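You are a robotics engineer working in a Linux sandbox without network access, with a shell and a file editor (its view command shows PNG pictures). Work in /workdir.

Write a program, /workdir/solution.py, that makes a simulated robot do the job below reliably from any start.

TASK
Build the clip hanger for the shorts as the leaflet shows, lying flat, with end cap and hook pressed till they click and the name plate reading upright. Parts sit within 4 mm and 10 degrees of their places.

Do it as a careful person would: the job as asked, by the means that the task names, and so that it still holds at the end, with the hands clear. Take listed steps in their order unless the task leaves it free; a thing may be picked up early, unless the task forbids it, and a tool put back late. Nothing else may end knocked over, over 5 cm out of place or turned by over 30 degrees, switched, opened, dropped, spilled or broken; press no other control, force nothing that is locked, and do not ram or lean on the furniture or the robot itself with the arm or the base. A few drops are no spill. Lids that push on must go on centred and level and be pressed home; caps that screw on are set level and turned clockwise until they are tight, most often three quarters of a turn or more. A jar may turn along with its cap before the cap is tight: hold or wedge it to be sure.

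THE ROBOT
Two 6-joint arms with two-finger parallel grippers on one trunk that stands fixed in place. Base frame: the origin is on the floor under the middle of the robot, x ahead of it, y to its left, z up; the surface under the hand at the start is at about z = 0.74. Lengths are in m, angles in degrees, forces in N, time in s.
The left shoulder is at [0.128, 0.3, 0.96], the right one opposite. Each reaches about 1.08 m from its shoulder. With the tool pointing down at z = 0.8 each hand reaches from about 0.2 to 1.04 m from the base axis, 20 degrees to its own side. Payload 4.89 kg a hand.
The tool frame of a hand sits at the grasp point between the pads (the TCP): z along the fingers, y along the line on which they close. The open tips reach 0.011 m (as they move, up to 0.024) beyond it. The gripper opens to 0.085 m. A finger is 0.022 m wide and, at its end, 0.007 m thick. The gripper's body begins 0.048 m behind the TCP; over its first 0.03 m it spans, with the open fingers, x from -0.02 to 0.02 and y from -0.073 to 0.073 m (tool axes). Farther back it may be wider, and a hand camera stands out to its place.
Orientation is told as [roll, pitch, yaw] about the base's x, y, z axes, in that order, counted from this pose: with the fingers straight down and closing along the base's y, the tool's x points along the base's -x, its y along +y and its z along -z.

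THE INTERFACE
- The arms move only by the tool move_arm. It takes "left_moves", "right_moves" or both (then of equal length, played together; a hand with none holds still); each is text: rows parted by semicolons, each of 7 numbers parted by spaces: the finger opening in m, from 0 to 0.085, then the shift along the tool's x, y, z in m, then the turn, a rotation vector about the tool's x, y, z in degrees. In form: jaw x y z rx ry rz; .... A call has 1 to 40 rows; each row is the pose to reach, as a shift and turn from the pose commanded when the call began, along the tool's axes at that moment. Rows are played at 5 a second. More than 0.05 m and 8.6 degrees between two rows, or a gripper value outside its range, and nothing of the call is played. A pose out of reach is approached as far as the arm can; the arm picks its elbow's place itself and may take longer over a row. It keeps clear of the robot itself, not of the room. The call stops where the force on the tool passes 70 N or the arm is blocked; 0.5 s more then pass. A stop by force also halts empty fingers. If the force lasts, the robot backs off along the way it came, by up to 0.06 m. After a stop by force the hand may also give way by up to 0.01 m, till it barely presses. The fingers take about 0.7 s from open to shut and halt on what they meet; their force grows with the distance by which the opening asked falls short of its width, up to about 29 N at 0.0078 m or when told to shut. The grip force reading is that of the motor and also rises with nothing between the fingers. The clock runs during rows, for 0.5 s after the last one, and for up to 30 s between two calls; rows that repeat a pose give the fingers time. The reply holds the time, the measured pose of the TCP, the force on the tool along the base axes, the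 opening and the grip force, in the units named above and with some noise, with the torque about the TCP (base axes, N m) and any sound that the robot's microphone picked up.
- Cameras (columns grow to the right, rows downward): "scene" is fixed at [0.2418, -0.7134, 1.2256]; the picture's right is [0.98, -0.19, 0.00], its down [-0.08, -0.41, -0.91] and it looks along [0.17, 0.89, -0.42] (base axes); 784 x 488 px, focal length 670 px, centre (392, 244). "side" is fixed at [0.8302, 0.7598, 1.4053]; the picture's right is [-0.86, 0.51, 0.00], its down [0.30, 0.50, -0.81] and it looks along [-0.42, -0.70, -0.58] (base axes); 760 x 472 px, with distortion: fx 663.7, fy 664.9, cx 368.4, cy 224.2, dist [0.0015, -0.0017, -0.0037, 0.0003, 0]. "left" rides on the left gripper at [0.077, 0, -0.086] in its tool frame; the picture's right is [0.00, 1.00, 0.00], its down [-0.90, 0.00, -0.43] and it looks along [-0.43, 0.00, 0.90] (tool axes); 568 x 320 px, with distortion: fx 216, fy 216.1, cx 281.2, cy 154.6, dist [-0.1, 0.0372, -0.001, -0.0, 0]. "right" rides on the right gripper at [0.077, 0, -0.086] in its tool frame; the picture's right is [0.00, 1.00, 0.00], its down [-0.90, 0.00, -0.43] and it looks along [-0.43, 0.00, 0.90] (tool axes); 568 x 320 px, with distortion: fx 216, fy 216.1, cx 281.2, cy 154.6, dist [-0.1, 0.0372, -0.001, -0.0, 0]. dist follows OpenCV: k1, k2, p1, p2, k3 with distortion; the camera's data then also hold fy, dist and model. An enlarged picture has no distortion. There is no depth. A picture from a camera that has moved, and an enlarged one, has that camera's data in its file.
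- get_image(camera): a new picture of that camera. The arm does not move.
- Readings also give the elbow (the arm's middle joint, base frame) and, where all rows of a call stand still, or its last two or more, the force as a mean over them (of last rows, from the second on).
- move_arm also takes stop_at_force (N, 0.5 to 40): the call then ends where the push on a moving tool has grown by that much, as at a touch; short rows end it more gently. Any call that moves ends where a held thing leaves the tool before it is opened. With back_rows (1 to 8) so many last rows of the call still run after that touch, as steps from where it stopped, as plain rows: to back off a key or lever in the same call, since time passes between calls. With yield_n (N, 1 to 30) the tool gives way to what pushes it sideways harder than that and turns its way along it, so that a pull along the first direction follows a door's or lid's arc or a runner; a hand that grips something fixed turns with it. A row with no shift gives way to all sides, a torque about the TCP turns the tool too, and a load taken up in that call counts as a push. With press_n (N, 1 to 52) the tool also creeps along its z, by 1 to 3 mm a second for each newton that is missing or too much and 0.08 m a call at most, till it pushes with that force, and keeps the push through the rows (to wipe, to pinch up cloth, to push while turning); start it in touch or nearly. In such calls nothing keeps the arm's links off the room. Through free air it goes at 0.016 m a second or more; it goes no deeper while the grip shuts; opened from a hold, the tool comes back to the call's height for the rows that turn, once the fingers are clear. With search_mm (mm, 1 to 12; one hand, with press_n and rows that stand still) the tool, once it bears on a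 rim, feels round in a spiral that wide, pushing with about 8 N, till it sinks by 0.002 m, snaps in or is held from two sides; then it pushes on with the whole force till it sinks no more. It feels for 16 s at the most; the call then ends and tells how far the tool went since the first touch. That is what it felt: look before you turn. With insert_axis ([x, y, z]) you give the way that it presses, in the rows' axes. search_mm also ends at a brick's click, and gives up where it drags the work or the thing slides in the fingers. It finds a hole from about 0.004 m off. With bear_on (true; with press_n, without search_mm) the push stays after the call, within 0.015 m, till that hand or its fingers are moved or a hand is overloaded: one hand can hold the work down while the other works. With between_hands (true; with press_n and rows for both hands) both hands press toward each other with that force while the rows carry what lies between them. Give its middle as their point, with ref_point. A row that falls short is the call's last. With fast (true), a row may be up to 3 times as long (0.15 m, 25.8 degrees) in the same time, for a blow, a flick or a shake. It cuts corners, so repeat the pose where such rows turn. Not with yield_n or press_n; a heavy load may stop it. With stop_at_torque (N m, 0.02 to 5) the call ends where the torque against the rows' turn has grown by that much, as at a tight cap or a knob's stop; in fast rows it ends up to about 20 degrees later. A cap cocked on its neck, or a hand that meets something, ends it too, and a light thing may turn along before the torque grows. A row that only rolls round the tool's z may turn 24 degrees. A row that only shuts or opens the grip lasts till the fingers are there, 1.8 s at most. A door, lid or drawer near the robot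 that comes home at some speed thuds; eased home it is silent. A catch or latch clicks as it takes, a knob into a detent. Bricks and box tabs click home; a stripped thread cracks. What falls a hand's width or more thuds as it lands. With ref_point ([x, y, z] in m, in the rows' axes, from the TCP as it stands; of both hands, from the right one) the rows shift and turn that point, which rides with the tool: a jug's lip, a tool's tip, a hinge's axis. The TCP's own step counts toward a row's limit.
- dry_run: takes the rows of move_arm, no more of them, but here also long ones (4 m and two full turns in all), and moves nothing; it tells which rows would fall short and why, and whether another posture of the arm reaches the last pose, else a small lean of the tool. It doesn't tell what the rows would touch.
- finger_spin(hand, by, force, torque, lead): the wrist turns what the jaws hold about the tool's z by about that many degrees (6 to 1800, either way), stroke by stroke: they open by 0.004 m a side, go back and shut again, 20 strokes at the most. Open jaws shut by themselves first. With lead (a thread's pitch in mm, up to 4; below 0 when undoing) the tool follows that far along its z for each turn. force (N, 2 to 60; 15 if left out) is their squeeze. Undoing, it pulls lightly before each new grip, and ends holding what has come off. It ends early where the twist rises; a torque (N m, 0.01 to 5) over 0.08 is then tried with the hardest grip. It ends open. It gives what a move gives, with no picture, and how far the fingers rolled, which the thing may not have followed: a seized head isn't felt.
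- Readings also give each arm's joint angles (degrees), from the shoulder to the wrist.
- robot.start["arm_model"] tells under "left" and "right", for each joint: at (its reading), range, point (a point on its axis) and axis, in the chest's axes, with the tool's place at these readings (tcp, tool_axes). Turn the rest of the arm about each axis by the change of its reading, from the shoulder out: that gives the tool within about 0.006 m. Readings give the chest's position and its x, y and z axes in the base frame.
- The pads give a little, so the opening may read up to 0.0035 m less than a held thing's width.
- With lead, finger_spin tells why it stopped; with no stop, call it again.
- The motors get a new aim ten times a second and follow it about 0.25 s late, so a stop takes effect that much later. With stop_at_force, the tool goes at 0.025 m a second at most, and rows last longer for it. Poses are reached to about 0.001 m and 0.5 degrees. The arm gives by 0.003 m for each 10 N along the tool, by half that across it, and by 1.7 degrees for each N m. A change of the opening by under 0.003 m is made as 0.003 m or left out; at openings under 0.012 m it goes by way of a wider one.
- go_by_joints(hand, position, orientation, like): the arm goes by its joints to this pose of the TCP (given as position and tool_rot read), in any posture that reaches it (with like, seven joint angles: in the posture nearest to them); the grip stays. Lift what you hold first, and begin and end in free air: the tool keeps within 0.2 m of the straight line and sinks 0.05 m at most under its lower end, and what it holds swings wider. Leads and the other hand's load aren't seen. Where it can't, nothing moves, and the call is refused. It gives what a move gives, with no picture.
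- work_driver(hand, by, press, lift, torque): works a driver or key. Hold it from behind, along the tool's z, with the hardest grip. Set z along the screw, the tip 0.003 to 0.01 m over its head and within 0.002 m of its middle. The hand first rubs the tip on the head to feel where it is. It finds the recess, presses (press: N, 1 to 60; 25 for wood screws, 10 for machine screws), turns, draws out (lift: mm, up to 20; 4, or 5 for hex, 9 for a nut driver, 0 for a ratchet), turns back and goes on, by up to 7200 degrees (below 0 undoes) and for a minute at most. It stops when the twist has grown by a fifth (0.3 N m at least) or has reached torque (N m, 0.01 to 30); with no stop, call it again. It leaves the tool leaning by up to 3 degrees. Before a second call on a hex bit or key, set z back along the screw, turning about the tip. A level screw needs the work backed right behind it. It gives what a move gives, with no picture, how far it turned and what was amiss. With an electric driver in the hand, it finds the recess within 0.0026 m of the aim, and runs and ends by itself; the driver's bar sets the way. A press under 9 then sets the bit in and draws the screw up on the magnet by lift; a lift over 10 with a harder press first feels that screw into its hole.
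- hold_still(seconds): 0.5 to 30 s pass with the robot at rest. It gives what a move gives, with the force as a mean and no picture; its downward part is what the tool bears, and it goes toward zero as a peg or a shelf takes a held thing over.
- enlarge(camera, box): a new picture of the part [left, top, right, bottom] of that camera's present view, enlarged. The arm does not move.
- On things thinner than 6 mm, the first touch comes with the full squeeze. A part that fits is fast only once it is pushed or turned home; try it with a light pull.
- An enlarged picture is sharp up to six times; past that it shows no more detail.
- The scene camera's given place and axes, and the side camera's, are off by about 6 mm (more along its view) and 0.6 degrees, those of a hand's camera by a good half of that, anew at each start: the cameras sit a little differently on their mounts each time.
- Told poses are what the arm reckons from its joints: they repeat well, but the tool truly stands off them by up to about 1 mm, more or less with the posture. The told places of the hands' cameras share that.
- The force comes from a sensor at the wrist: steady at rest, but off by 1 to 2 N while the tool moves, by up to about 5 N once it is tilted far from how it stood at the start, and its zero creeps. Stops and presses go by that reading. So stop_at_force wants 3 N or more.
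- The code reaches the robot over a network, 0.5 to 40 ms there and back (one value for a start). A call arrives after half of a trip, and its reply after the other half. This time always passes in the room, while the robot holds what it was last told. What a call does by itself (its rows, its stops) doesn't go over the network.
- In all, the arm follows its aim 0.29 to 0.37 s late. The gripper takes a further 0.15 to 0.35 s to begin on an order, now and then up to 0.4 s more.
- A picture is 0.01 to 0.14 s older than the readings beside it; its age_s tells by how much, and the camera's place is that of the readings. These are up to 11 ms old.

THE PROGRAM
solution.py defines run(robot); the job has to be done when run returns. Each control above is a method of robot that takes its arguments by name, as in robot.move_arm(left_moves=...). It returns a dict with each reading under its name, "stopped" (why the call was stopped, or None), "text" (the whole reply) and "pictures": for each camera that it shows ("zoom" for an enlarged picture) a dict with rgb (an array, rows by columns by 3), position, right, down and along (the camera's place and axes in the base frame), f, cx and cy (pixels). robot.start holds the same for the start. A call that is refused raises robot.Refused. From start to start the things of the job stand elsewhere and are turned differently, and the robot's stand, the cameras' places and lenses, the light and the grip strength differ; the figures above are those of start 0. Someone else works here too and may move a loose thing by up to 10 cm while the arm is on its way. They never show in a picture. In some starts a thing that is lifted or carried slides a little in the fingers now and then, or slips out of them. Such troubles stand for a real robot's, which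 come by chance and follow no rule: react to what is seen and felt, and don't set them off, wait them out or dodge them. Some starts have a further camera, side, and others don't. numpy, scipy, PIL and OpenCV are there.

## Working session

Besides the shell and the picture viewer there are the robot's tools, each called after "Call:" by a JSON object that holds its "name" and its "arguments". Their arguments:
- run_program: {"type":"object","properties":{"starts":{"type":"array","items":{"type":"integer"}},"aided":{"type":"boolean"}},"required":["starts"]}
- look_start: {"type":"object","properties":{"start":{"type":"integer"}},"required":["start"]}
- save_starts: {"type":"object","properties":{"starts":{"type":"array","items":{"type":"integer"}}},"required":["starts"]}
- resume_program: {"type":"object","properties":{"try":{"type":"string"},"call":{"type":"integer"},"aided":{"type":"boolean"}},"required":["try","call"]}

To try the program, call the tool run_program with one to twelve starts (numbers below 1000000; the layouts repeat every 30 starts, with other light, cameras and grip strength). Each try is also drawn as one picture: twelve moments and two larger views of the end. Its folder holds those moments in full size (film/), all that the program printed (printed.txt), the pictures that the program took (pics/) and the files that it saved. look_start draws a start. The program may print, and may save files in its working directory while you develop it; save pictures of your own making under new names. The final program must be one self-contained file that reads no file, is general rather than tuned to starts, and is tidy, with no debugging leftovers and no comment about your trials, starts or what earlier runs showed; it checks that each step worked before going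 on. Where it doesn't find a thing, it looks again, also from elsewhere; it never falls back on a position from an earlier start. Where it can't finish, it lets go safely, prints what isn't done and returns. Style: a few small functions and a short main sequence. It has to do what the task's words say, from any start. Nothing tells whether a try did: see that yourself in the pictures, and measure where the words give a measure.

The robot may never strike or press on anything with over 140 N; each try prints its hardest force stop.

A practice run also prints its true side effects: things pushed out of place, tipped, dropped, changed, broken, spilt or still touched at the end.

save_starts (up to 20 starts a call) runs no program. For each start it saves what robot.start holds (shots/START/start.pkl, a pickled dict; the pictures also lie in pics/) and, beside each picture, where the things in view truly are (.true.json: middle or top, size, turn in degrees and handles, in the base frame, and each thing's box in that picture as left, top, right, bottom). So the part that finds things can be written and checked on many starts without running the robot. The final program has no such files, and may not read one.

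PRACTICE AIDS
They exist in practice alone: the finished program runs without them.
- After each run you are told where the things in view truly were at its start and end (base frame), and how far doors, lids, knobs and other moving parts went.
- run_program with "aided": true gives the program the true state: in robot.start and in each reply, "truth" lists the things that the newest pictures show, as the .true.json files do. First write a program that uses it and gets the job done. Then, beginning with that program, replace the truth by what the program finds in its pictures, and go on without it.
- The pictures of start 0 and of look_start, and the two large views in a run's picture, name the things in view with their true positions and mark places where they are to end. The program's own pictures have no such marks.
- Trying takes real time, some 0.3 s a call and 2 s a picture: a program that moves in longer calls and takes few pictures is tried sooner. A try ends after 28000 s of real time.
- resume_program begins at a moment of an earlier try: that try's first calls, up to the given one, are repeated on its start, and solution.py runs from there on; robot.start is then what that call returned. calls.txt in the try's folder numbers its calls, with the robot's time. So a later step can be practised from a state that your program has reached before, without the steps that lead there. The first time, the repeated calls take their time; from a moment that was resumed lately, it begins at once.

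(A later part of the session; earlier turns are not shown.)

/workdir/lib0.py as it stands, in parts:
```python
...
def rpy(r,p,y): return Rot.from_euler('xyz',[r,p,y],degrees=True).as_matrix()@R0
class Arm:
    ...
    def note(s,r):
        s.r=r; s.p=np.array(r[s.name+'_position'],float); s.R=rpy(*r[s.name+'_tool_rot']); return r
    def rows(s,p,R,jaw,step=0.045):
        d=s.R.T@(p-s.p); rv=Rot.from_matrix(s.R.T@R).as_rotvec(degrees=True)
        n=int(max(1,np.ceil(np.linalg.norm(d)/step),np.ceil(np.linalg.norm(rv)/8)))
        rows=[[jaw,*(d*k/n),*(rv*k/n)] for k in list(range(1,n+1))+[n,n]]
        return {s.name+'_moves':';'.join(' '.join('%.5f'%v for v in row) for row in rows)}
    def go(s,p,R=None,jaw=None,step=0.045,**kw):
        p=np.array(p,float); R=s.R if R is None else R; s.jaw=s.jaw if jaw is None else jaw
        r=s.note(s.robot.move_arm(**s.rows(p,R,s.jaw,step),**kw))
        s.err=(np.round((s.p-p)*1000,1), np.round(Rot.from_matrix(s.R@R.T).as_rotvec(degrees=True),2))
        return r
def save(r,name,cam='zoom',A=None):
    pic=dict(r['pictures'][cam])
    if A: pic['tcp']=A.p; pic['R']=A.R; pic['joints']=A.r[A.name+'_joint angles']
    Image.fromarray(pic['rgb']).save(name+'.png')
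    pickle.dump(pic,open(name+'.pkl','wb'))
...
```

View /workdir/pics/m.png

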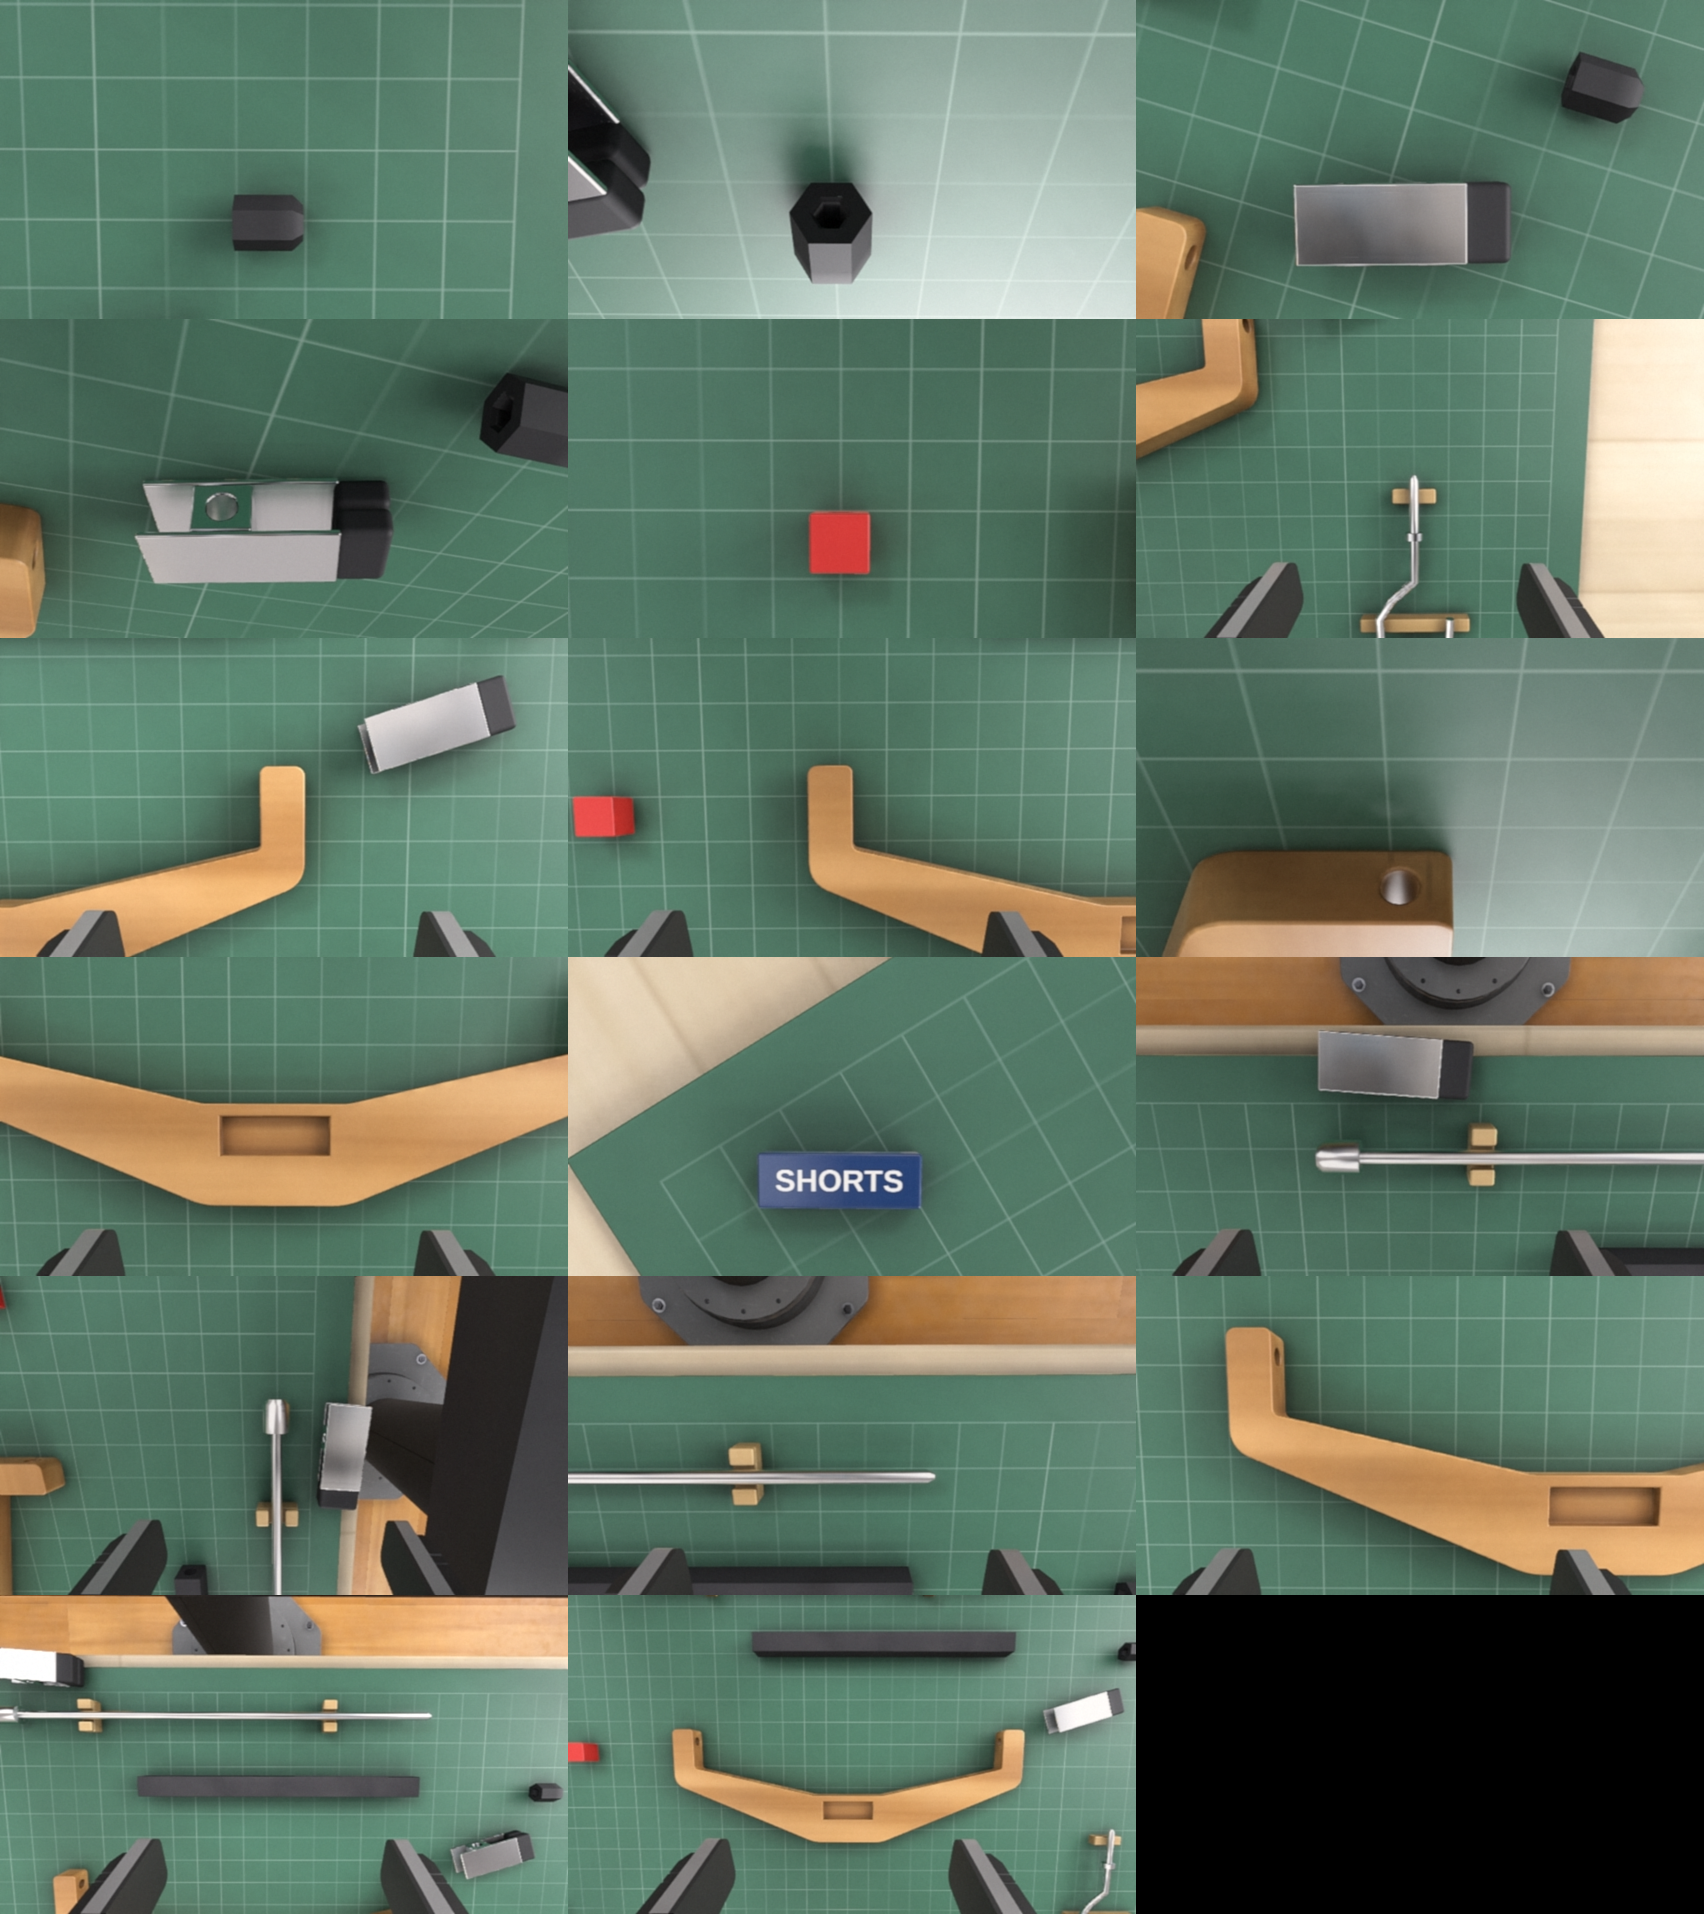

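View /workdir/pics/m2.png

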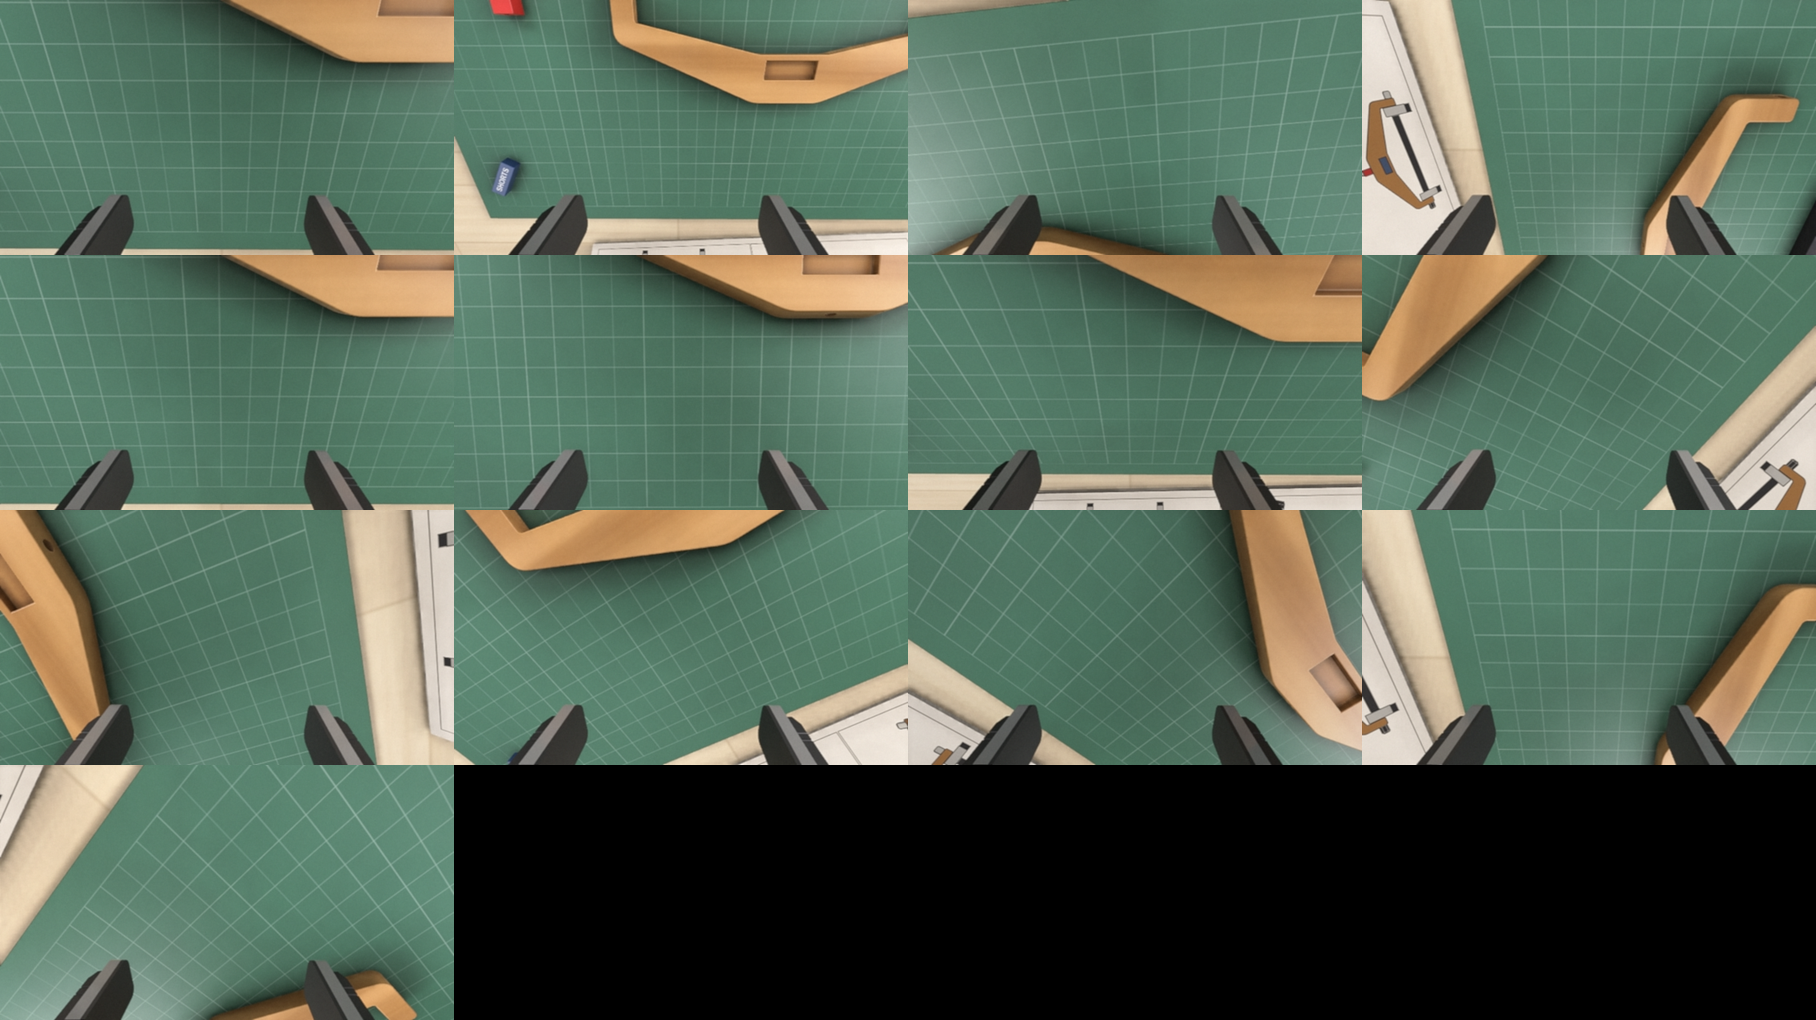

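```bash
cd /workdir; cat > gcal.py <<'EOF'
import numpy as np, cv2, pickle, glob
from scipy.spatial.transform import Rotation as Rot
from scipy.optimize import least_squares
from scipy.ndimage import gaussian_filter1d
class Cam:
    def __init__(s,pic,d=np.zeros(6)):
        s.pic=pic; s.rgb=pic['rgb'].astype(np.float32)
        A=np.array([pic['right'],pic['down'],pic['along']]).T
        U,_,V=np.linalg.svd(A); s.A0=U@V; s.c0=np.array(pic['position'],float); s.set(d)
    def set(s,d):
        s.A=s.A0@Rot.from_rotvec(d[3:]).as_matrix(); s.c=s.c0+s.A0@d[:3]; return s
    def px(s,P):
        q=(P-s.c)@s.A
        return np.stack([s.pic['cx']+s.pic['f']*q[...,0]/q[...,2], s.pic['cy']+s.pic['f']*q[...,1]/q[...,2]],-1)
    def ground(s,uv,z):
        d=np.stack([(uv[...,0]-s.pic['cx'])/s.pic['f'],(uv[...,1]-s.pic['cy'])/s.pic['f'],np.ones(uv.shape[:-1])],-1)@s.A.T
        return s.c+d*((z-s.c[2])/d[...,2])[...,None]
    def sample(s,P):
        uv=s.px(P).astype(np.float32)
        return cv2.remap(s.rgb,uv[...,0],uv[...,1],cv2.INTER_LINEAR,borderMode=cv2.BORDER_CONSTANT,borderValue=(0,0,0))
    def flat(s,c,half,z,res):
        xs=np.arange(half[0],-half[0]-1e-9,-res); ys=np.arange(half[1],-half[1]-1e-9,-res)
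        X,Y=np.meshgrid(xs+c[0],ys+c[1],indexing='ij'); P=np.stack([X,Y,np.full_like(X,z)],-1)
        return s.sample(P),P
def gridpts(cam,z,pitch=0.02):
    c=cam.ground(np.array([284.,140.]),z)
    im,P=cam.flat(c,(0.10,0.10),z,0.00025)
    g=cv2.GaussianBlur(im,(0,0),2)
    green=(g[...,1]>1.15*g[...,0])&(g[...,1]>30)
    green=cv2.erode(green.astype(np.uint8),np.ones((21,21)))>0
    L=np.log(im.sum(-1)+10)
    out=[]
    for ax in (0,1):
        Ls=gaussian_filter1d(L,8,axis=1-ax)
        r=gaussian_filter1d(Ls,2,axis=ax)-gaussian_filter1d(Ls,8,axis=ax)
        r=r*green
        a,b=np.roll(r,1,ax),np.roll(r,-1,ax)
        pk=(r>a)&(r>=b)&(r>0.02)&(a>0)&(b>0)
        m=np.zeros_like(pk); 
        if ax==0: m[:,::16]=1
        else: m[::16]=1
        pk&=m
        sub=0.5*(a-b)[pk]/(a-2*r+b)[pk]
        Q=P[pk].copy(); Q[:,ax]-=sub*0.00025
        out.append((cam.px(Q),Q))
    return out
if __name__=='__main__':
  for hand in ('right','left'):
    cams=[Cam(pickle.load(open(f'runs/006_start0/cal_{hand}{k}.pkl','rb'))) for k in range(13)]
    obs=[gridpts(c,0.746) for c in cams]
    for o in obs: print([ (len(o[ax][1]), round(np.angle(np.exp(2j*np.pi*o[ax][1][:,ax]/0.02).mean())/2/np.pi*20,2), round(abs(np.exp(2j*np.pi*o[ax][1][:,ax]/0.02).mean()),2)) for ax in (0,1)])
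    ph=[np.angle(np.exp(2j*np.pi*obs[0][ax][1][:,ax]/0.02).mean())/2/np.pi*0.02 for ax in (0,1)]
    def res(x,split=False):
        R=[]
        for c,o in zip(cams,obs):
            c.set(x[:6]); rr=[]
            for ax in (0,1):
                Q=c.ground(o[ax][0],x[9]); cs,sn=np.cos(x[8]),np.sin(x[8])
                q=(Q[:,:2]-[0.55,0.0])@np.array([[cs,-sn],[sn,cs]])+[0.55,0]
                rr.append(((q[:,ax]-x[6+ax]+0.01)%0.02-0.01)*1000)
            R.append(rr)
        return R if split else np.concatenate([a for r in R for a in r])
    x=np.array([0]*6+ph+[0,0.746])
    for fs in (3,1,0.3): x=least_squares(res,x,loss='cauchy',f_scale=fs,x_scale=0.001).x
    print(hand,np.round(x[:3]*1000,2),np.round(np.degrees(x[3:6]),3),np.round(x[6:8]*1000,2),np.degrees(x[8]),x[9])
    for r in res(x,True): print('  ',[(round(np.median(a),2),round(np.median(abs(a-np.median(a))),2)) for a in r])
    np.save(f'cal0_{hand}.npy',x)
EOF
python3 gcal.py | sed 's/np.float64//g'
```

```text
[(341, (-1.46), (0.93)), (345, (-4.54), (0.98))]
[(413, (-2.51), (1.0)), (391, (-4.28), (0.99))]
[(356, (-1.38), (0.88)), (348, (-4.57), (0.95))]
[(323, (-2.11), (0.99)), (340, (-4.71), (0.99))]
[(386, (-3.56), (0.91)), (343, (0.2), (0.97))]
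[(340, (-1.63), (0.86)), (293, (3.99), (0.97))]
[(388, (-3.72), (0.91)), (373, (-2.18), (0.99))]
[(374, (2.6), (0.93)), (342, (-5.58), (0.97))]
[(334, (5.77), (0.92)), (322, (-3.58), (0.99))]
[(361, (6.55), (0.95)), (337, (0.31), (0.97))]
[(371, (4.96), (0.98)), (340, (3.7), (0.97))]
[(383, (5.67), (0.98)), (370, (-3.99), (0.99))]
[(347, (-1.6), (0.9)), (346, (-4.66), (0.98))]
right [15.15 11.15  3.66] [-0.579 -0.173  0.098] [11.19 10.06] -0.17972482825652272 0.7497745258303722
   [((-0.02), (0.03)), ((0.1), (0.11))]
   [((0.04), (0.07)), ((0.03), (0.12))]
   [((0.66), (0.81)), ((0.31), (0.83))]
   [((1.05), (0.94)), ((-0.07), (1.61))]
   [((4.21), (0.05)), ((6.54), (0.14))]
   [((-3.26), (0.03)), ((-3.02), (0.18))]
   [((3.59), (0.03)), ((-5.95), (0.17))]
   [((9.88), (0.03)), ((3.78), (0.1))]
   [((-0.04), (0.03)), ((-1.07), (0.17))]
   [((-3.68), (0.03)), ((8.99), (0.2))]
   [((0.0), (0.03)), ((0.22), (0.13))]
   [((0.02), (0.05)), ((-0.9), (0.16))]
   [((-0.07), (0.05)), ((-0.04), (0.1))]
[(350, (4.2), (0.93)), (328, (0.6), (0.9))]
[(367, (4.07), (0.96)), (391, (0.63), (0.93))]
[(349, (3.87), (0.89)), (345, (0.45), (0.9))]
[(345, (5.04), (0.91)), (311, (0.65), (0.84))]
[(366, (1.6), (0.92)), (346, (1.18), (0.86))]
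[(332, (-0.51), (0.85)), (303, (-0.1), (0.87))]
[(363, (3.0), (0.95)), (354, (1.18), (0.89))]
[(370, (5.4), (0.91)), (334, (-1.25), (0.91))]
[(328, (3.96), (0.93)), (323, (-3.18), (0.93))]
[(360, (1.62), (0.94)), (341, (-3.85), (0.89))]
[(344, (0.61), (0.95)), (341, (-3.24), (0.87))]
[(382, (4.19), (0.95)), (336, (-2.99), (0.96))]
[(351, (4.02), (0.93)), (332, (0.63), (0.89))]
left [-1.53 -1.59  3.31] [ 0.113 -0.108 -0.174] [ 2.36 -1.4 ] 0.058406203210686916 0.7462761641260534
   [((0.06), (0.06)), ((-0.01), (0.24))]
   [((0.04), (0.11)), ((-0.04), (0.22))]
   [((0.07), (0.03)), ((-0.13), (0.29))]
   [((0.11), (0.08)), ((-0.21), (0.26))]
   [((-0.14), (0.09)), ((-0.13), (0.17))]
   [((-0.09), (0.07)), ((-0.07), (0.23))]
   [((0.04), (0.03)), ((0.05), (0.21))]
   [((0.03), (0.07)), ((-0.08), (0.16))]
   [((-0.06), (0.12)), ((0.2), (0.11))]
   [((-0.22), (0.07)), ((-0.08), (0.21))]
   [((0.14), (0.11)), ((0.0), (0.17))]
   [((0.07), (0.08)), ((0.11), (0.14))]
   [((-0.11), (0.08)), ((0.04), (0.23))]
```

```bash
cd /workdir; cat lib0.py > solution.py; cat >> solution.py <<'EOF'
def run(robot):
    R=Arm(robot,'right'); L=Arm(robot,'left')
    R.go([0.45,-0.1,0.85],rpy(0,0,0))
    def mv(row,**kw):
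        p,Q=R.p,R.R
        R.note(robot.move_arm(right_moves=';'.join([' '.join(map(str,[0.085,*row]))]*2),**kw))
        print(row,kw,np.round(Q.T@(R.p-p)*1000,1),np.round(Rot.from_matrix(Q.T@R.R).as_rotvec(degrees=True),2), R.p, R.r['right_joint angles'])
    for d in (0.0002,0.0002,0.0002,0.0004,0.0004,0.0006,0.0006,0.0008,0.0012,0.0014,0.0016,0.0024,0.0103,-0.0106): mv([d,0,0,0,0,0])
    for d in (0.1,0.1,0.1,0.2,0.2,0.3,0.3,0.6,0.7,0.8,1.2,-5.3): mv([0,0,0,0,0,d])
    for d in (0.2,0.3,0.7): mv([0,0,0,0,d,0])
    for d in (0.0002,0.0004,0.0006): mv([0,0,d,0,0,0],stop_at_force=10)
    for d in (0.2,0.3): mv([0,0,0,0,0,d],ref_point=[0.04,0,0])
    for d in (0.0003,0.0007): mv([0,d,0,0,0,0],ref_point=[0.04,0,0])
    for d in (0.5,0.5): mv([0,0,0,0,0,d],ref_point=[0.04,0,0])
    print(robot.dry_run(**R.rows(np.array([0.2,-0.05,0.77]),rpy(0,0,0),0.03)))
EOF
```

```text
(no output)
```

Call:
{"name": "run_program", "arguments": {"starts": [0], "aided": true}}

```text
start 0: the program ran to its end; ended at 44 s after 40 calls; force stops 0; side effects: none; picture: runs/007_start0/film.png
truly, at the start (base frame, m): waistband clip middle [0.373, 0.288, 0.754], turned -163.0 degrees; waistband clip middle [0.226, -0.075, 0.754], turned 176.0 degrees; non-slip sleeve middle [0.317, 0.11, 0.754], turned 178.0 degrees; hanger rod middle [0.262, 0.06, 0.759], turned -180.0 degrees; size cube middle [0.41, -0.16, 0.754], turned -90.0 degrees; name plate middle [0.577, -0.215, 0.752], turned 149.0 degrees; rod end cap middle [0.322, 0.33, 0.753], turned 90.0 degrees; swivel hook middle [0.534, 0.32, 0.756], turned -90.0 degrees; wooden hanger frame middle [0.44, 0.08, 0.754], turned -90.0 degrees; clip hanger leaflet middle [0.771, 0.079, 0.873], turned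 -87.0 degrees; green project board middle [0.432, 0.08, 0.75], turned -90.0 degrees
truly, at the end (base frame, m): waistband clip middle [0.373, 0.288, 0.754], turned -163.0 degrees; waistband clip middle [0.226, -0.075, 0.754], turned 176.0 degrees; non-slip sleeve middle [0.317, 0.11, 0.754], turned 178.0 degrees; hanger rod middle [0.262, 0.06, 0.759], turned -180.0 degrees; size cube middle [0.41, -0.16, 0.754], turned -90.0 degrees; name plate middle [0.577, -0.215, 0.752], turned 149.0 degrees; rod end cap middle [0.322, 0.33, 0.753], turned 90.0 degrees; swivel hook middle [0.534, 0.32, 0.756], turned -90.0 degrees; wooden hanger frame middle [0.44, 0.08, 0.754], turned -90.0 degrees; green project board middle [0.432, 0.08, 0.75], turned -90.0 degrees; clip hanger leaflet middle [0.771, 0.079, 0.873], turned -87.0 degrees
, 134.1, 89.6, 23.5]
[0, 0, 0, 0, 0, 0.3] {'ref_point': [0.04, 0, 0]} [ 0.2 -1.1  0.2] [-0.01  0.    0.5 ] [ 0.4404 -0.101   0.8488] [24.1, 14.5, 0.0, 120.8, 134.2, 89.6, 23.9]
[0, 0.0003, 0, 0, 0, 0] {'ref_point': [0.04, 0, 0]} [-0.   0.1 -0. ] [0. 0. 0.] [ 0.4404 -0.1009  0.8488] [24.1, 14.5, 0.0, 120.8, 134.2, 89.6, 23.9]
[0, 0.0007, 0, 0, 0, 0] {'ref_point': [0.04, 0, 0]} [ 0.   1.1 -0.2] [0. 0. 0.] [ 0.4404 -0.0998  0.849 ] [24.2, 14.6, 0.0, 120.6, 134.1, 89.6, 24.0]
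[0, 0, 0, 0, 0, 0.5] {'ref_point': [0.04, 0, 0]} [ 0.  -0.1  0. ] [-0.01  0.    0.5 ] [ 0.4404 -0.0999  0.849 ] [24.2, 14.6, 0.0, 120.6, 134.1, 89.6, 24.5]
[0, 0, 0, 0, 0, 0.5] {'ref_point': [0.04, 0, 0]} [ 0.   0.1 -0. ] [-0.01  0.    0.5 ] [ 0.4404 -0.0998  0.849 ] [24.2, 14.6, 0.0, 120.6, 134.1, 89.5, 25.0]
{'stopped': None, 'text': 'every row is in reach', 'every row is in reach': '', 'truth': [{'name': 'waistband clip', 'centre': [0.373, 0.288, 0.754], 'size': [0.022, 0.058, 0.016], 'yaw': -163.0, 'tilt': 0, 'foot_top_z': [0.746, 0.762]}, {'name': 'waistband clip', 'centre': [0.226, -0.075, 0.754], 'size': [0.022, 0.058, 0.016], 'yaw': 176.0, 'tilt': 0, 'foot_top_z': [0.746, 0.762]}, {'name': 'non-slip sleeve', 'centre': [0.317, 0.11, 0.754], 'size': [0.016, 0.016, 0.222], 'yaw': 178.0, 'tilt': 90, 'foot_top_z': [0.746, 0.762]}, {'name': 'hanger rod', 'centre': [0.262, 0.06, 0.759], 'size': [0.014, 0.014, 0.335], 'yaw': -180.0, 'tilt': 90, 'foot_top_z': [0.752, 0.766]}, {'name': 'size cube', 'centre': [0.41, -0.16, 0.754], 'size': [0.016, 0.016, 0.016], 'yaw': -90.0, 'tilt': 90, 'foot_top_z': [0.746, 0.762]}, {'name': 'name plate', 'centre': [0.577, -0.215, 0.752], 'size': [0.044, 0.015, 0.012], 'yaw': 149.0, 'tilt': 0, 'foot_top_z': [0.746, 0.758]}, {'name': 'rod end cap', 'centre': [0.322, 0.33, 0.753], 'size': [0.014, 0.016, 0.019], 'yaw': 90.0, 'tilt': 90, 'foot_top_z': [0.746, 0.759]}, {'name': 'swivel hook', 'centre': [0.534, 0.32, 0.756], 'size': [0.047, 0.01, 0.112], 'yaw': -90.0, 'tilt': 90, 'foot_top_z': [0.751, 0.761]}, {'name': 'wooden hanger frame', 'centre': [0.44, 0.08, 0.754], 'size': [0.306, 0.016, 0.1], 'yaw': -90.0, 'tilt': 90, 'foot_top_z': [0.746, 0.762]}, {'name': 'green project board', 'centre': [0.432, 0.08, 0.75], 'size': [0.68, 0.42, 0.02],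 'yaw': -90.0, 'tilt': 0, 'foot_top_z': [0.74, 0.76]}, {'name': 'clip hanger leaflet', 'centre': [0.771, 0.079, 0.873], 'size': [0.42, 0.193, 0.265], 'yaw': -87.0, 'tilt': 0, 'foot_top_z': [0.74, 1.005]}], 'pictures': {}}
```

```bash
cd /workdir; head -n 40 runs/007_start0/printed.txt | cut -c1-190
```

```text
[0.0002, 0, 0, 0, 0, 0] {} [0.  0.1 0. ] [0.  0.1 0. ] [ 0.4496 -0.0999  0.8499] [24.0, 15.0, 0.0, 120.2, 135.3, 90.0, 24.0]
[0.0002, 0, 0, 0, 0, 0] {} [0. 0. 0.] [0. 0. 0.] [ 0.4496 -0.0999  0.8499] [24.0, 15.0, 0.0, 120.3, 135.3, 90.0, 24.0]
[0.0002, 0, 0, 0, 0, 0] {} [0. 0. 0.] [0. 0. 0.] [ 0.4496 -0.0999  0.8499] [24.0, 15.0, 0.0, 120.2, 135.3, 90.0, 24.0]
[0.0004, 0, 0, 0, 0, 0] {} [ 0.9  0.4 -0.1] [ 0.  -0.1  0. ] [ 0.4487 -0.0995  0.85  ] [24.1, 14.9, 0.0, 120.4, 135.3, 90.0, 24.0]
[0.0004, 0, 0, 0, 0, 0] {} [0. 0. 0.] [0.  0.1 0. ] [ 0.4487 -0.0995  0.85  ] [24.1, 14.9, 0.0, 120.4, 135.3, 90.0, 24.0]
[0.0006, 0, 0, 0, 0, 0] {} [ 0.8 -0.9 -0.2] [ 0.  -0.1  0. ] [ 0.4479 -0.1004  0.8502] [24.0, 14.8, 0.0, 120.5, 135.4, 90.0, 24.0]
[0.0006, 0, 0, 0, 0, 0] {} [ 0.1  0.1 -0. ] [0.  0.1 0. ] [ 0.4478 -0.1003  0.8502] [24.1, 14.8, 0.0, 120.5, 135.4, 90.0, 24.0]
[0.0008, 0, 0, 0, 0, 0] {} [1.2 0.3 0.3] [ 0.  -0.1  0. ] [ 0.4466 -0.1     0.8499] [24.1, 14.8, 0.0, 120.6, 135.4, 90.0, 24.1]
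[0.0012, 0, 0, 0, 0, 0] {} [ 0.7  0.4 -0.1] [0. 0. 0.] [ 0.4459 -0.0996  0.85  ] [24.2, 14.7, 0.0, 120.7, 135.4, 90.0, 24.2]
[0.0014, 0, 0, 0, 0, 0] {} [ 2.1 -0.4 -0.1] [0. 0. 0.] [ 0.4438 -0.1     0.8501] [24.2, 14.5, 0.0, 121.0, 135.5, 90.0, 24.2]
[0.0016, 0, 0, 0, 0, 0] {} [1.5 0.  0.3] [0. 0. 0.] [ 0.4423 -0.1     0.8498] [24.4, 14.4, 0.0, 121.2, 135.6, 90.0, 24.3]
[0.0024, 0, 0, 0, 0, 0] {} [ 2.2 -0.6 -0.3] [0. 0. 0.] [ 0.4401 -0.1006  0.8501] [24.4, 14.1, 0.0, 121.5, 135.7, 90.0, 24.4]
[0.0103, 0, 0, 0, 0, 0] {} [10.6  0.2  0.1] [0. 0. 0.] [ 0.4295 -0.1004  0.85  ] [24.9, 13.2, 0.0, 122.8, 136.0, 90.0, 24.9]
[-0.0106, 0, 0, 0, 0, 0] {} [-10.6   0.3   0.3] [0.  0.1 0. ] [ 0.4401 -0.1001  0.8497] [24.5, 14.2, 0.0, 121.4, 135.7, 90.0, 24.4]
[0, 0, 0, 0, 0, 0.1] {} [0.1 0.1 0. ] [ 0.  -0.1  0. ] [ 0.44   -0.1     0.8497] [24.5, 14.2, 0.0, 121.4, 135.7, 90.0, 24.4]
[0, 0, 0, 0, 0, 0.1] {} [0. 0. 0.] [0. 0. 0.] [ 0.44   -0.1     0.8497] [24.5, 14.2, 0.0, 121.4, 135.7, 90.0, 24.4]
[0, 0, 0, 0, 0, 0.1] {} [0. 0. 0.] [0.  0.1 0. ] [ 0.44   -0.1     0.8497] [24.5, 14.2, 0.0, 121.4, 135.7, 90.0, 24.4]
[0, 0, 0, 0, 0, 0.2] {} [0. 0. 0.] [0.  0.  0.5] [ 0.44   -0.1     0.8497] [24.5, 14.2, 0.0, 121.4, 135.7, 90.0, 24.9]
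[0, 0, 0, 0, 0, 0.2] {} [0. 0. 0.] [ 0.  -0.1  0. ] [ 0.44   -0.1     0.8497] [24.5, 14.2, 0.0, 121.4, 135.7, 90.0, 24.9]
[0, 0, 0, 0, 0, 0.3] {} [-0.  -0.1  0. ] [0.  0.  0.5] [ 0.44   -0.1001  0.8497] [24.5, 14.2, 0.0, 121.4, 135.7, 90.0, 25.4]
[0, 0, 0, 0, 0, 0.3] {} [ 0.   0.1 -0. ] [0. 0. 0.] [ 0.44   -0.1     0.8497] [24.5, 14.2, 0.0, 121.4, 135.7, 90.0, 25.4]
[0, 0, 0, 0, 0, 0.6] {} [0. 0. 0.] [0.  0.1 0.8] [ 0.44   -0.1     0.8497] [24.5, 14.2, 0.0, 121.4, 135.7, 90.0, 26.3]
[0, 0, 0, 0, 0, 0.7] {} [-0.  -0.1  0. ] [0.  0.  0.5] [ 0.44   -0.1001  0.8497] [24.5, 14.2, 0.0, 121.4, 135.7, 90.0, 26.8]
[0, 0, 0, 0, 0, 0.8] {} [0.  0.1 0. ] [0. 0. 1.] [ 0.44   -0.1     0.8497] [24.5, 14.2, 0.0, 121.4, 135.7, 90.0, 27.8]
[0, 0, 0, 0, 0, 1.2] {} [-0.  -0.1  0. ] [0. 0. 1.] [ 0.44   -0.1001  0.8497] [24.5, 14.2, 0.0, 121.4, 135.7, 90.0, 28.8]
[0, 0, 0, 0, 0, -5.3] {} [-0.1  0.   0. ] [ 0.  0. -5.] [ 0.4401 -0.1001  0.8497] [24.5, 14.2, 0.0, 121.4, 135.7, 90.0, 23.7]
[0, 0, 0, 0, 0.2, 0] {} [0.1 0.  0. ] [0. 0. 0.] [ 0.44   -0.1001  0.8497] [24.5, 14.2, 0.0, 121.4, 135.7, 90.0, 23.7]
[0, 0, 0, 0, 0.3, 0] {} [-0.1 -0.   0. ] [-0.1  0.5  0. ] [ 0.4401 -0.1001  0.8497] [24.3, 14.3, 0.0, 121.2, 135.1, 89.7, 23.6]
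[0, 0, 0, 0, 0.7, 0] {} [-0.3  0.2 -0. ] [0.2 0.7 0. ] [ 0.4404 -0.0999  0.8497] [24.2, 14.5, 0.0, 120.5, 133.9, 89.6, 23.5]
[0, 0, 0.0002, 0, 0, 0] {'stop_at_force': 10} [-0.1 -0.1 -0.1] [0. 0. 0.] [ 0.4405 -0.1     0.8498] [24.2, 14.5, 0.0, 120.6, 134.0, 89.6, 23.5]
[0, 0, 0.0004, 0, 0, 0] {'stop_at_force': 10} [0. 0. 0.] [0. 0. 0.] [ 0.4405 -0.1     0.8498] [24.2, 14.5, 0.0, 120.6, 134.0, 89.6, 23.5]
[0, 0, 0.0006, 0, 0, 0] {'stop_at_force': 10} [-0.1  0.1  0.8] [0. 0. 0.] [ 0.4406 -0.0999  0.849 ] [24.2, 14.6, 0.0, 120.6, 134.1, 89.6, 23.5]
[0, 0, 0, 0, 0, 0.2] {'ref_point': [0.04, 0, 0]} [0. 0. 0.] [0. 0. 0.] [ 0.4406 -0.0999  0.849 ] [24.2, 14.6, 0.0, 120.6, 134.1, 89.6, 23.5]
[0, 0, 0, 0, 0, 0.3] {'ref_point': [0.04, 0, 0]} [ 0.2 -1.1  0.2] [-0.01  0.    0.5 ] [ 0.4404 -0.101   0.8488] [24.1, 14.5, 0.0, 120.8, 134.2, 89.6, 23.9]
[0, 0.0003, 0, 0, 0, 0] {'ref_point': [0.04, 0, 0]} [-0.   0.1 -0. ] [0. 0. 0.] [ 0.4404 -0.1009  0.8488] [24.1, 14.5, 0.0, 120.8, 134.2, 89.6, 23.9]
[0, 0.0007, 0, 0, 0, 0] {'ref_point': [0.04, 0, 0]} [ 0.   1.1 -0.2] [0. 0. 0.] [ 0.4404 -0.0998  0.849 ] [24.2, 14.6, 0.0, 120.6, 134.1, 89.6, 24.0]
[0, 0, 0, 0, 0, 0.5] {'ref_point': [0.04, 0, 0]} [ 0.  -0.1  0. ] [-0.01  0.    0.5 ] [ 0.4404 -0.0999  0.849 ] [24.2, 14.6, 0.0, 120.6, 134.1, 89.6, 24.5]
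[0, 0, 0, 0, 0, 0.5] {'ref_point': [0.04, 0, 0]} [ 0.   0.1 -0. ] [-0.01  0.    0.5 ] [ 0.4404 -0.0998  0.849 ] [24.2, 14.6, 0.0, 120.6, 134.1, 89.5, 25.0]
{'stopped': None, 'text': 'every row is in reach', 'every row is in reach': '', 'truth': [{'name': 'waistband clip', 'centre': [0.373, 0.288, 0.754], 'size': [0.022, 0.058, 0.016], 'yaw': -1
```

```bash
cd /workdir; cat > gcal2.py <<'EOF'
from gcal import *
for hand in ('right','left'):
    cams=[Cam(pickle.load(open(f'runs/006_start0/cal_{hand}{k}.pkl','rb'))) for k in range(13)]
    obs=[gridpts(c,0.746) for c in cams]
    best=[]
    for a in np.arange(-0.012,0.0121,0.001):
      for b in np.arange(-0.012,0.0121,0.001):
        S=[np.mean([np.exp(2j*np.pi*c.set(np.array([a,b,0,0,0,0])).ground(o[ax][0][::5],0.746)[:,ax]/0.02).mean() for c,o in zip(cams,obs)]) for ax in (0,1)]
        best.append((abs(S[0])+abs(S[1]),a,b,*(np.angle(S)/2/np.pi*0.02)))
    _,a,b,*ph=max(best)
    def res(x,split=False):
        R=[]
        for c,o in zip(cams,obs):
            c.set(x[:6]); rr=[]
            for ax in (0,1):
                Q=c.ground(o[ax][0],x[9]); cs,sn=np.cos(x[8]),np.sin(x[8]); cen=np.array([0.56,-0.02 if hand=='right' else 0.18])
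                q=(Q[:,:2]-cen)@np.array([[cs,-sn],[sn,cs]])
                p=x[10+ax]
                rr.append(((q[:,ax]-x[6+ax]+p/2)%p-p/2)*1000)
                if split: rr[-1]=(rr[-1],q[:,ax]+cen[ax])
            R.append(rr)
        return R if split else np.concatenate([a for r in R for a in r])
    x=np.array([a,b,0,0,0,0]+ph+[0,0.746,0.02,0.02])
    for fs in (3,1,0.3): x=least_squares(res,x,loss='cauchy',f_scale=fs,x_scale=0.001).x
    print(hand,np.round(x[:3]*1000,2),np.round(np.degrees(x[3:6]),3),np.round(x[6:8]*1000,2),np.degrees(x[8]),x[9:])
    RR=res(x,True)
    for r in RR: print('  ',[(round(np.median(a),2),round(np.median(abs(a-np.median(a))),2)) for a,_ in r])
    for ax in (0,1):
        a=np.concatenate([r[ax][0] for r in RR]); q=np.concatenate([r[ax][1] for r in RR]); k=np.round(q/0.02).astype(int)
        print([(int(j),round(np.median(q[k==j])*1000,2)) for j in np.unique(k) if (k==j).sum()>30])
    np.save(f'cal0_{hand}.npy',x)
EOF
python3 gcal2.py | sed 's/np.float64//g'
```

```text
right [4.83 0.9  3.12] [-0.568 -0.175  0.045] [ 1.52 -0.34] -0.13339813930652586 [0.74601391 0.01997302 0.02000208]
   [((0.03), (0.03)), ((0.09), (0.13))]
   [((0.03), (0.07)), ((0.01), (0.12))]
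   [((0.07), (0.04)), ((0.07), (0.14))]
   [((0.05), (0.07)), ((0.04), (0.08))]
   [((0.05), (0.04)), ((-0.04), (0.14))]
   [((-0.08), (0.02)), ((-0.12), (0.14))]
   [((-0.25), (0.03)), ((0.08), (0.16))]
   [((0.04), (0.03)), ((0.03), (0.12))]
   [((-0.02), (0.03)), ((-0.2), (0.14))]
   [((-0.01), (0.03)), ((-0.04), (0.13))]
   [((0.04), (0.03)), ((0.12), (0.13))]
   [((-0.01), (0.03)), ((-0.03), (0.14))]
   [((-0.04), (0.05)), ((-0.05), (0.12))]
[(21, (421.75)), (22, (441.7)), (23, (461.65)), (24, (481.63)), (25, (501.6)), (26, (521.58)), (27, (541.55)), (28, (561.54)), (29, (581.52)), (30, (601.48)), (31, (621.41))]
[(-6, (-120.24)), (-5, (-100.37)), (-4, (-80.49)), (-3, (-60.61)), (-2, (-40.06)), (-1, (-20.16)), (0, (-0.26)), (1, (19.68)), (2, (39.64)), (3, (59.58)), (4, (79.54))]
left [-1.39 -1.59  3.5 ] [ 0.11  -0.155 -0.155] [ 2.12 -1.38] 0.0432187989664056 [0.74629569 0.01993793 0.02003772]
   [((0.06), (0.03)), ((0.05), (0.1))]
   [((-0.02), (0.08)), ((-0.01), (0.12))]
   [((0.06), (0.04)), ((-0.03), (0.13))]
   [((0.09), (0.05)), ((-0.12), (0.11))]
   [((-0.1), (0.02)), ((-0.07), (0.06))]
   [((-0.06), (0.02)), ((0.01), (0.09))]
   [((0.06), (0.03)), ((0.1), (0.09))]
   [((0.07), (0.03)), ((-0.08), (0.11))]
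   [((-0.04), (0.04)), ((0.19), (0.1))]
   [((-0.19), (0.04)), ((-0.06), (0.11))]
   [((0.17), (0.06)), ((0.06), (0.1))]
   [((0.04), (0.03)), ((0.09), (0.12))]
   [((-0.11), (0.03)), ((0.09), (0.08))]
[(21, (422.58)), (22, (442.43)), (23, (462.4)), (24, (482.37)), (25, (502.33)), (26, (522.27)), (27, (542.2)), (28, (562.14)), (29, (582.07)), (30, (602.03)), (31, (621.88))]
[(3, (58.85)), (4, (78.55)), (5, (98.39)), (6, (118.35)), (7, (138.57)), (8, (158.63)), (9, (178.5)), (10, (198.76)), (11, (218.9)), (12, (238.77)), (13, (257.97)), (14, (278.51))]
```

```bash
cd /workdir; cat > meas.py <<'EOF'
from gcal import *
x=np.load('cal0_right.npy')
def C(n): return Cam(pickle.load(open(f'runs/006_start0/n_{n}.pkl','rb')),x[:6])
def view(n,c,half,z,res=0.0001,yaw=0,tick=0.005):
    cam=C(n)
    xs=np.arange(half[0],-half[0]-1e-9,-res); ys=np.arange(half[1],-half[1]-1e-9,-res)
    X,Y=np.meshgrid(xs,ys,indexing='ij'); cs,sn=np.cos(np.radians(yaw)),np.sin(np.radians(yaw))
    P=np.stack([c[0]+cs*X-sn*Y,c[1]+sn*X+cs*Y,np.full_like(X,z)],-1)
    im=cam.sample(P).clip(0,255).astype(np.uint8).copy(); o=im.copy()
    for t in np.arange(-0.2,0.2,tick):
        i=int(round((half[0]-t)/res)); j=int(round((half[1]-t)/res))
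        big=abs(round(t/0.01)-t/0.01)<0.01
        cv2.line(o,(0,i),(im.shape[1],i),(255,255,0),1); cv2.line(o,(j,0),(j,im.shape[0]),(255,255,0),1)
        if big:
            cv2.putText(im,'%d'%round(t*1000),(2,i-2),0,0.4,(255,255,0)); cv2.putText(im,'%d'%round(t*1000),(j+2,12),0,0.4,(255,255,0))
    return cv2.addWeighted(im,0.7,o,0.3,0)
def out(ims,name,cols):
    h=max(i.shape[0] for i in ims); w=max(i.shape[1] for i in ims)
    W=np.zeros((h*((len(ims)+cols-1)//cols),w*cols,3),np.uint8)
    for k,i in enumerate(ims): W[(k//cols)*h:(k//cols)*h+i.shape[0],(k%cols)*w:(k%cols)*w+i.shape[1]]=i
    cv2.imwrite(name,W[...,::-1])
if __name__=='__main__':
    out([view('legR',(0.42,-0.06),(0.04,0.04),0.7615),view('mid',(0.47,0.08),(0.04,0.04),0.7615),view('clip',(0.373,0.288),(0.04,0.04),0.762,yaw=17.3),view('cap',(0.322,0.33),(0.04,0.04),0.753)],'pics/m.png',2)
    out([view('rodh',(0.262,-0.08),(0.02,0.04),0.759),view('rodt',(0.262,0.2),(0.02,0.04),0.759),view('hook',(0.534,0.32),(0.06,0.04),0.756),view('plate',(0.577,-0.215),(0.02,0.04),0.758,yaw=59)],'pics/m2.png',2)
EOF
python3 meas.py
```

```text
(no output)
```

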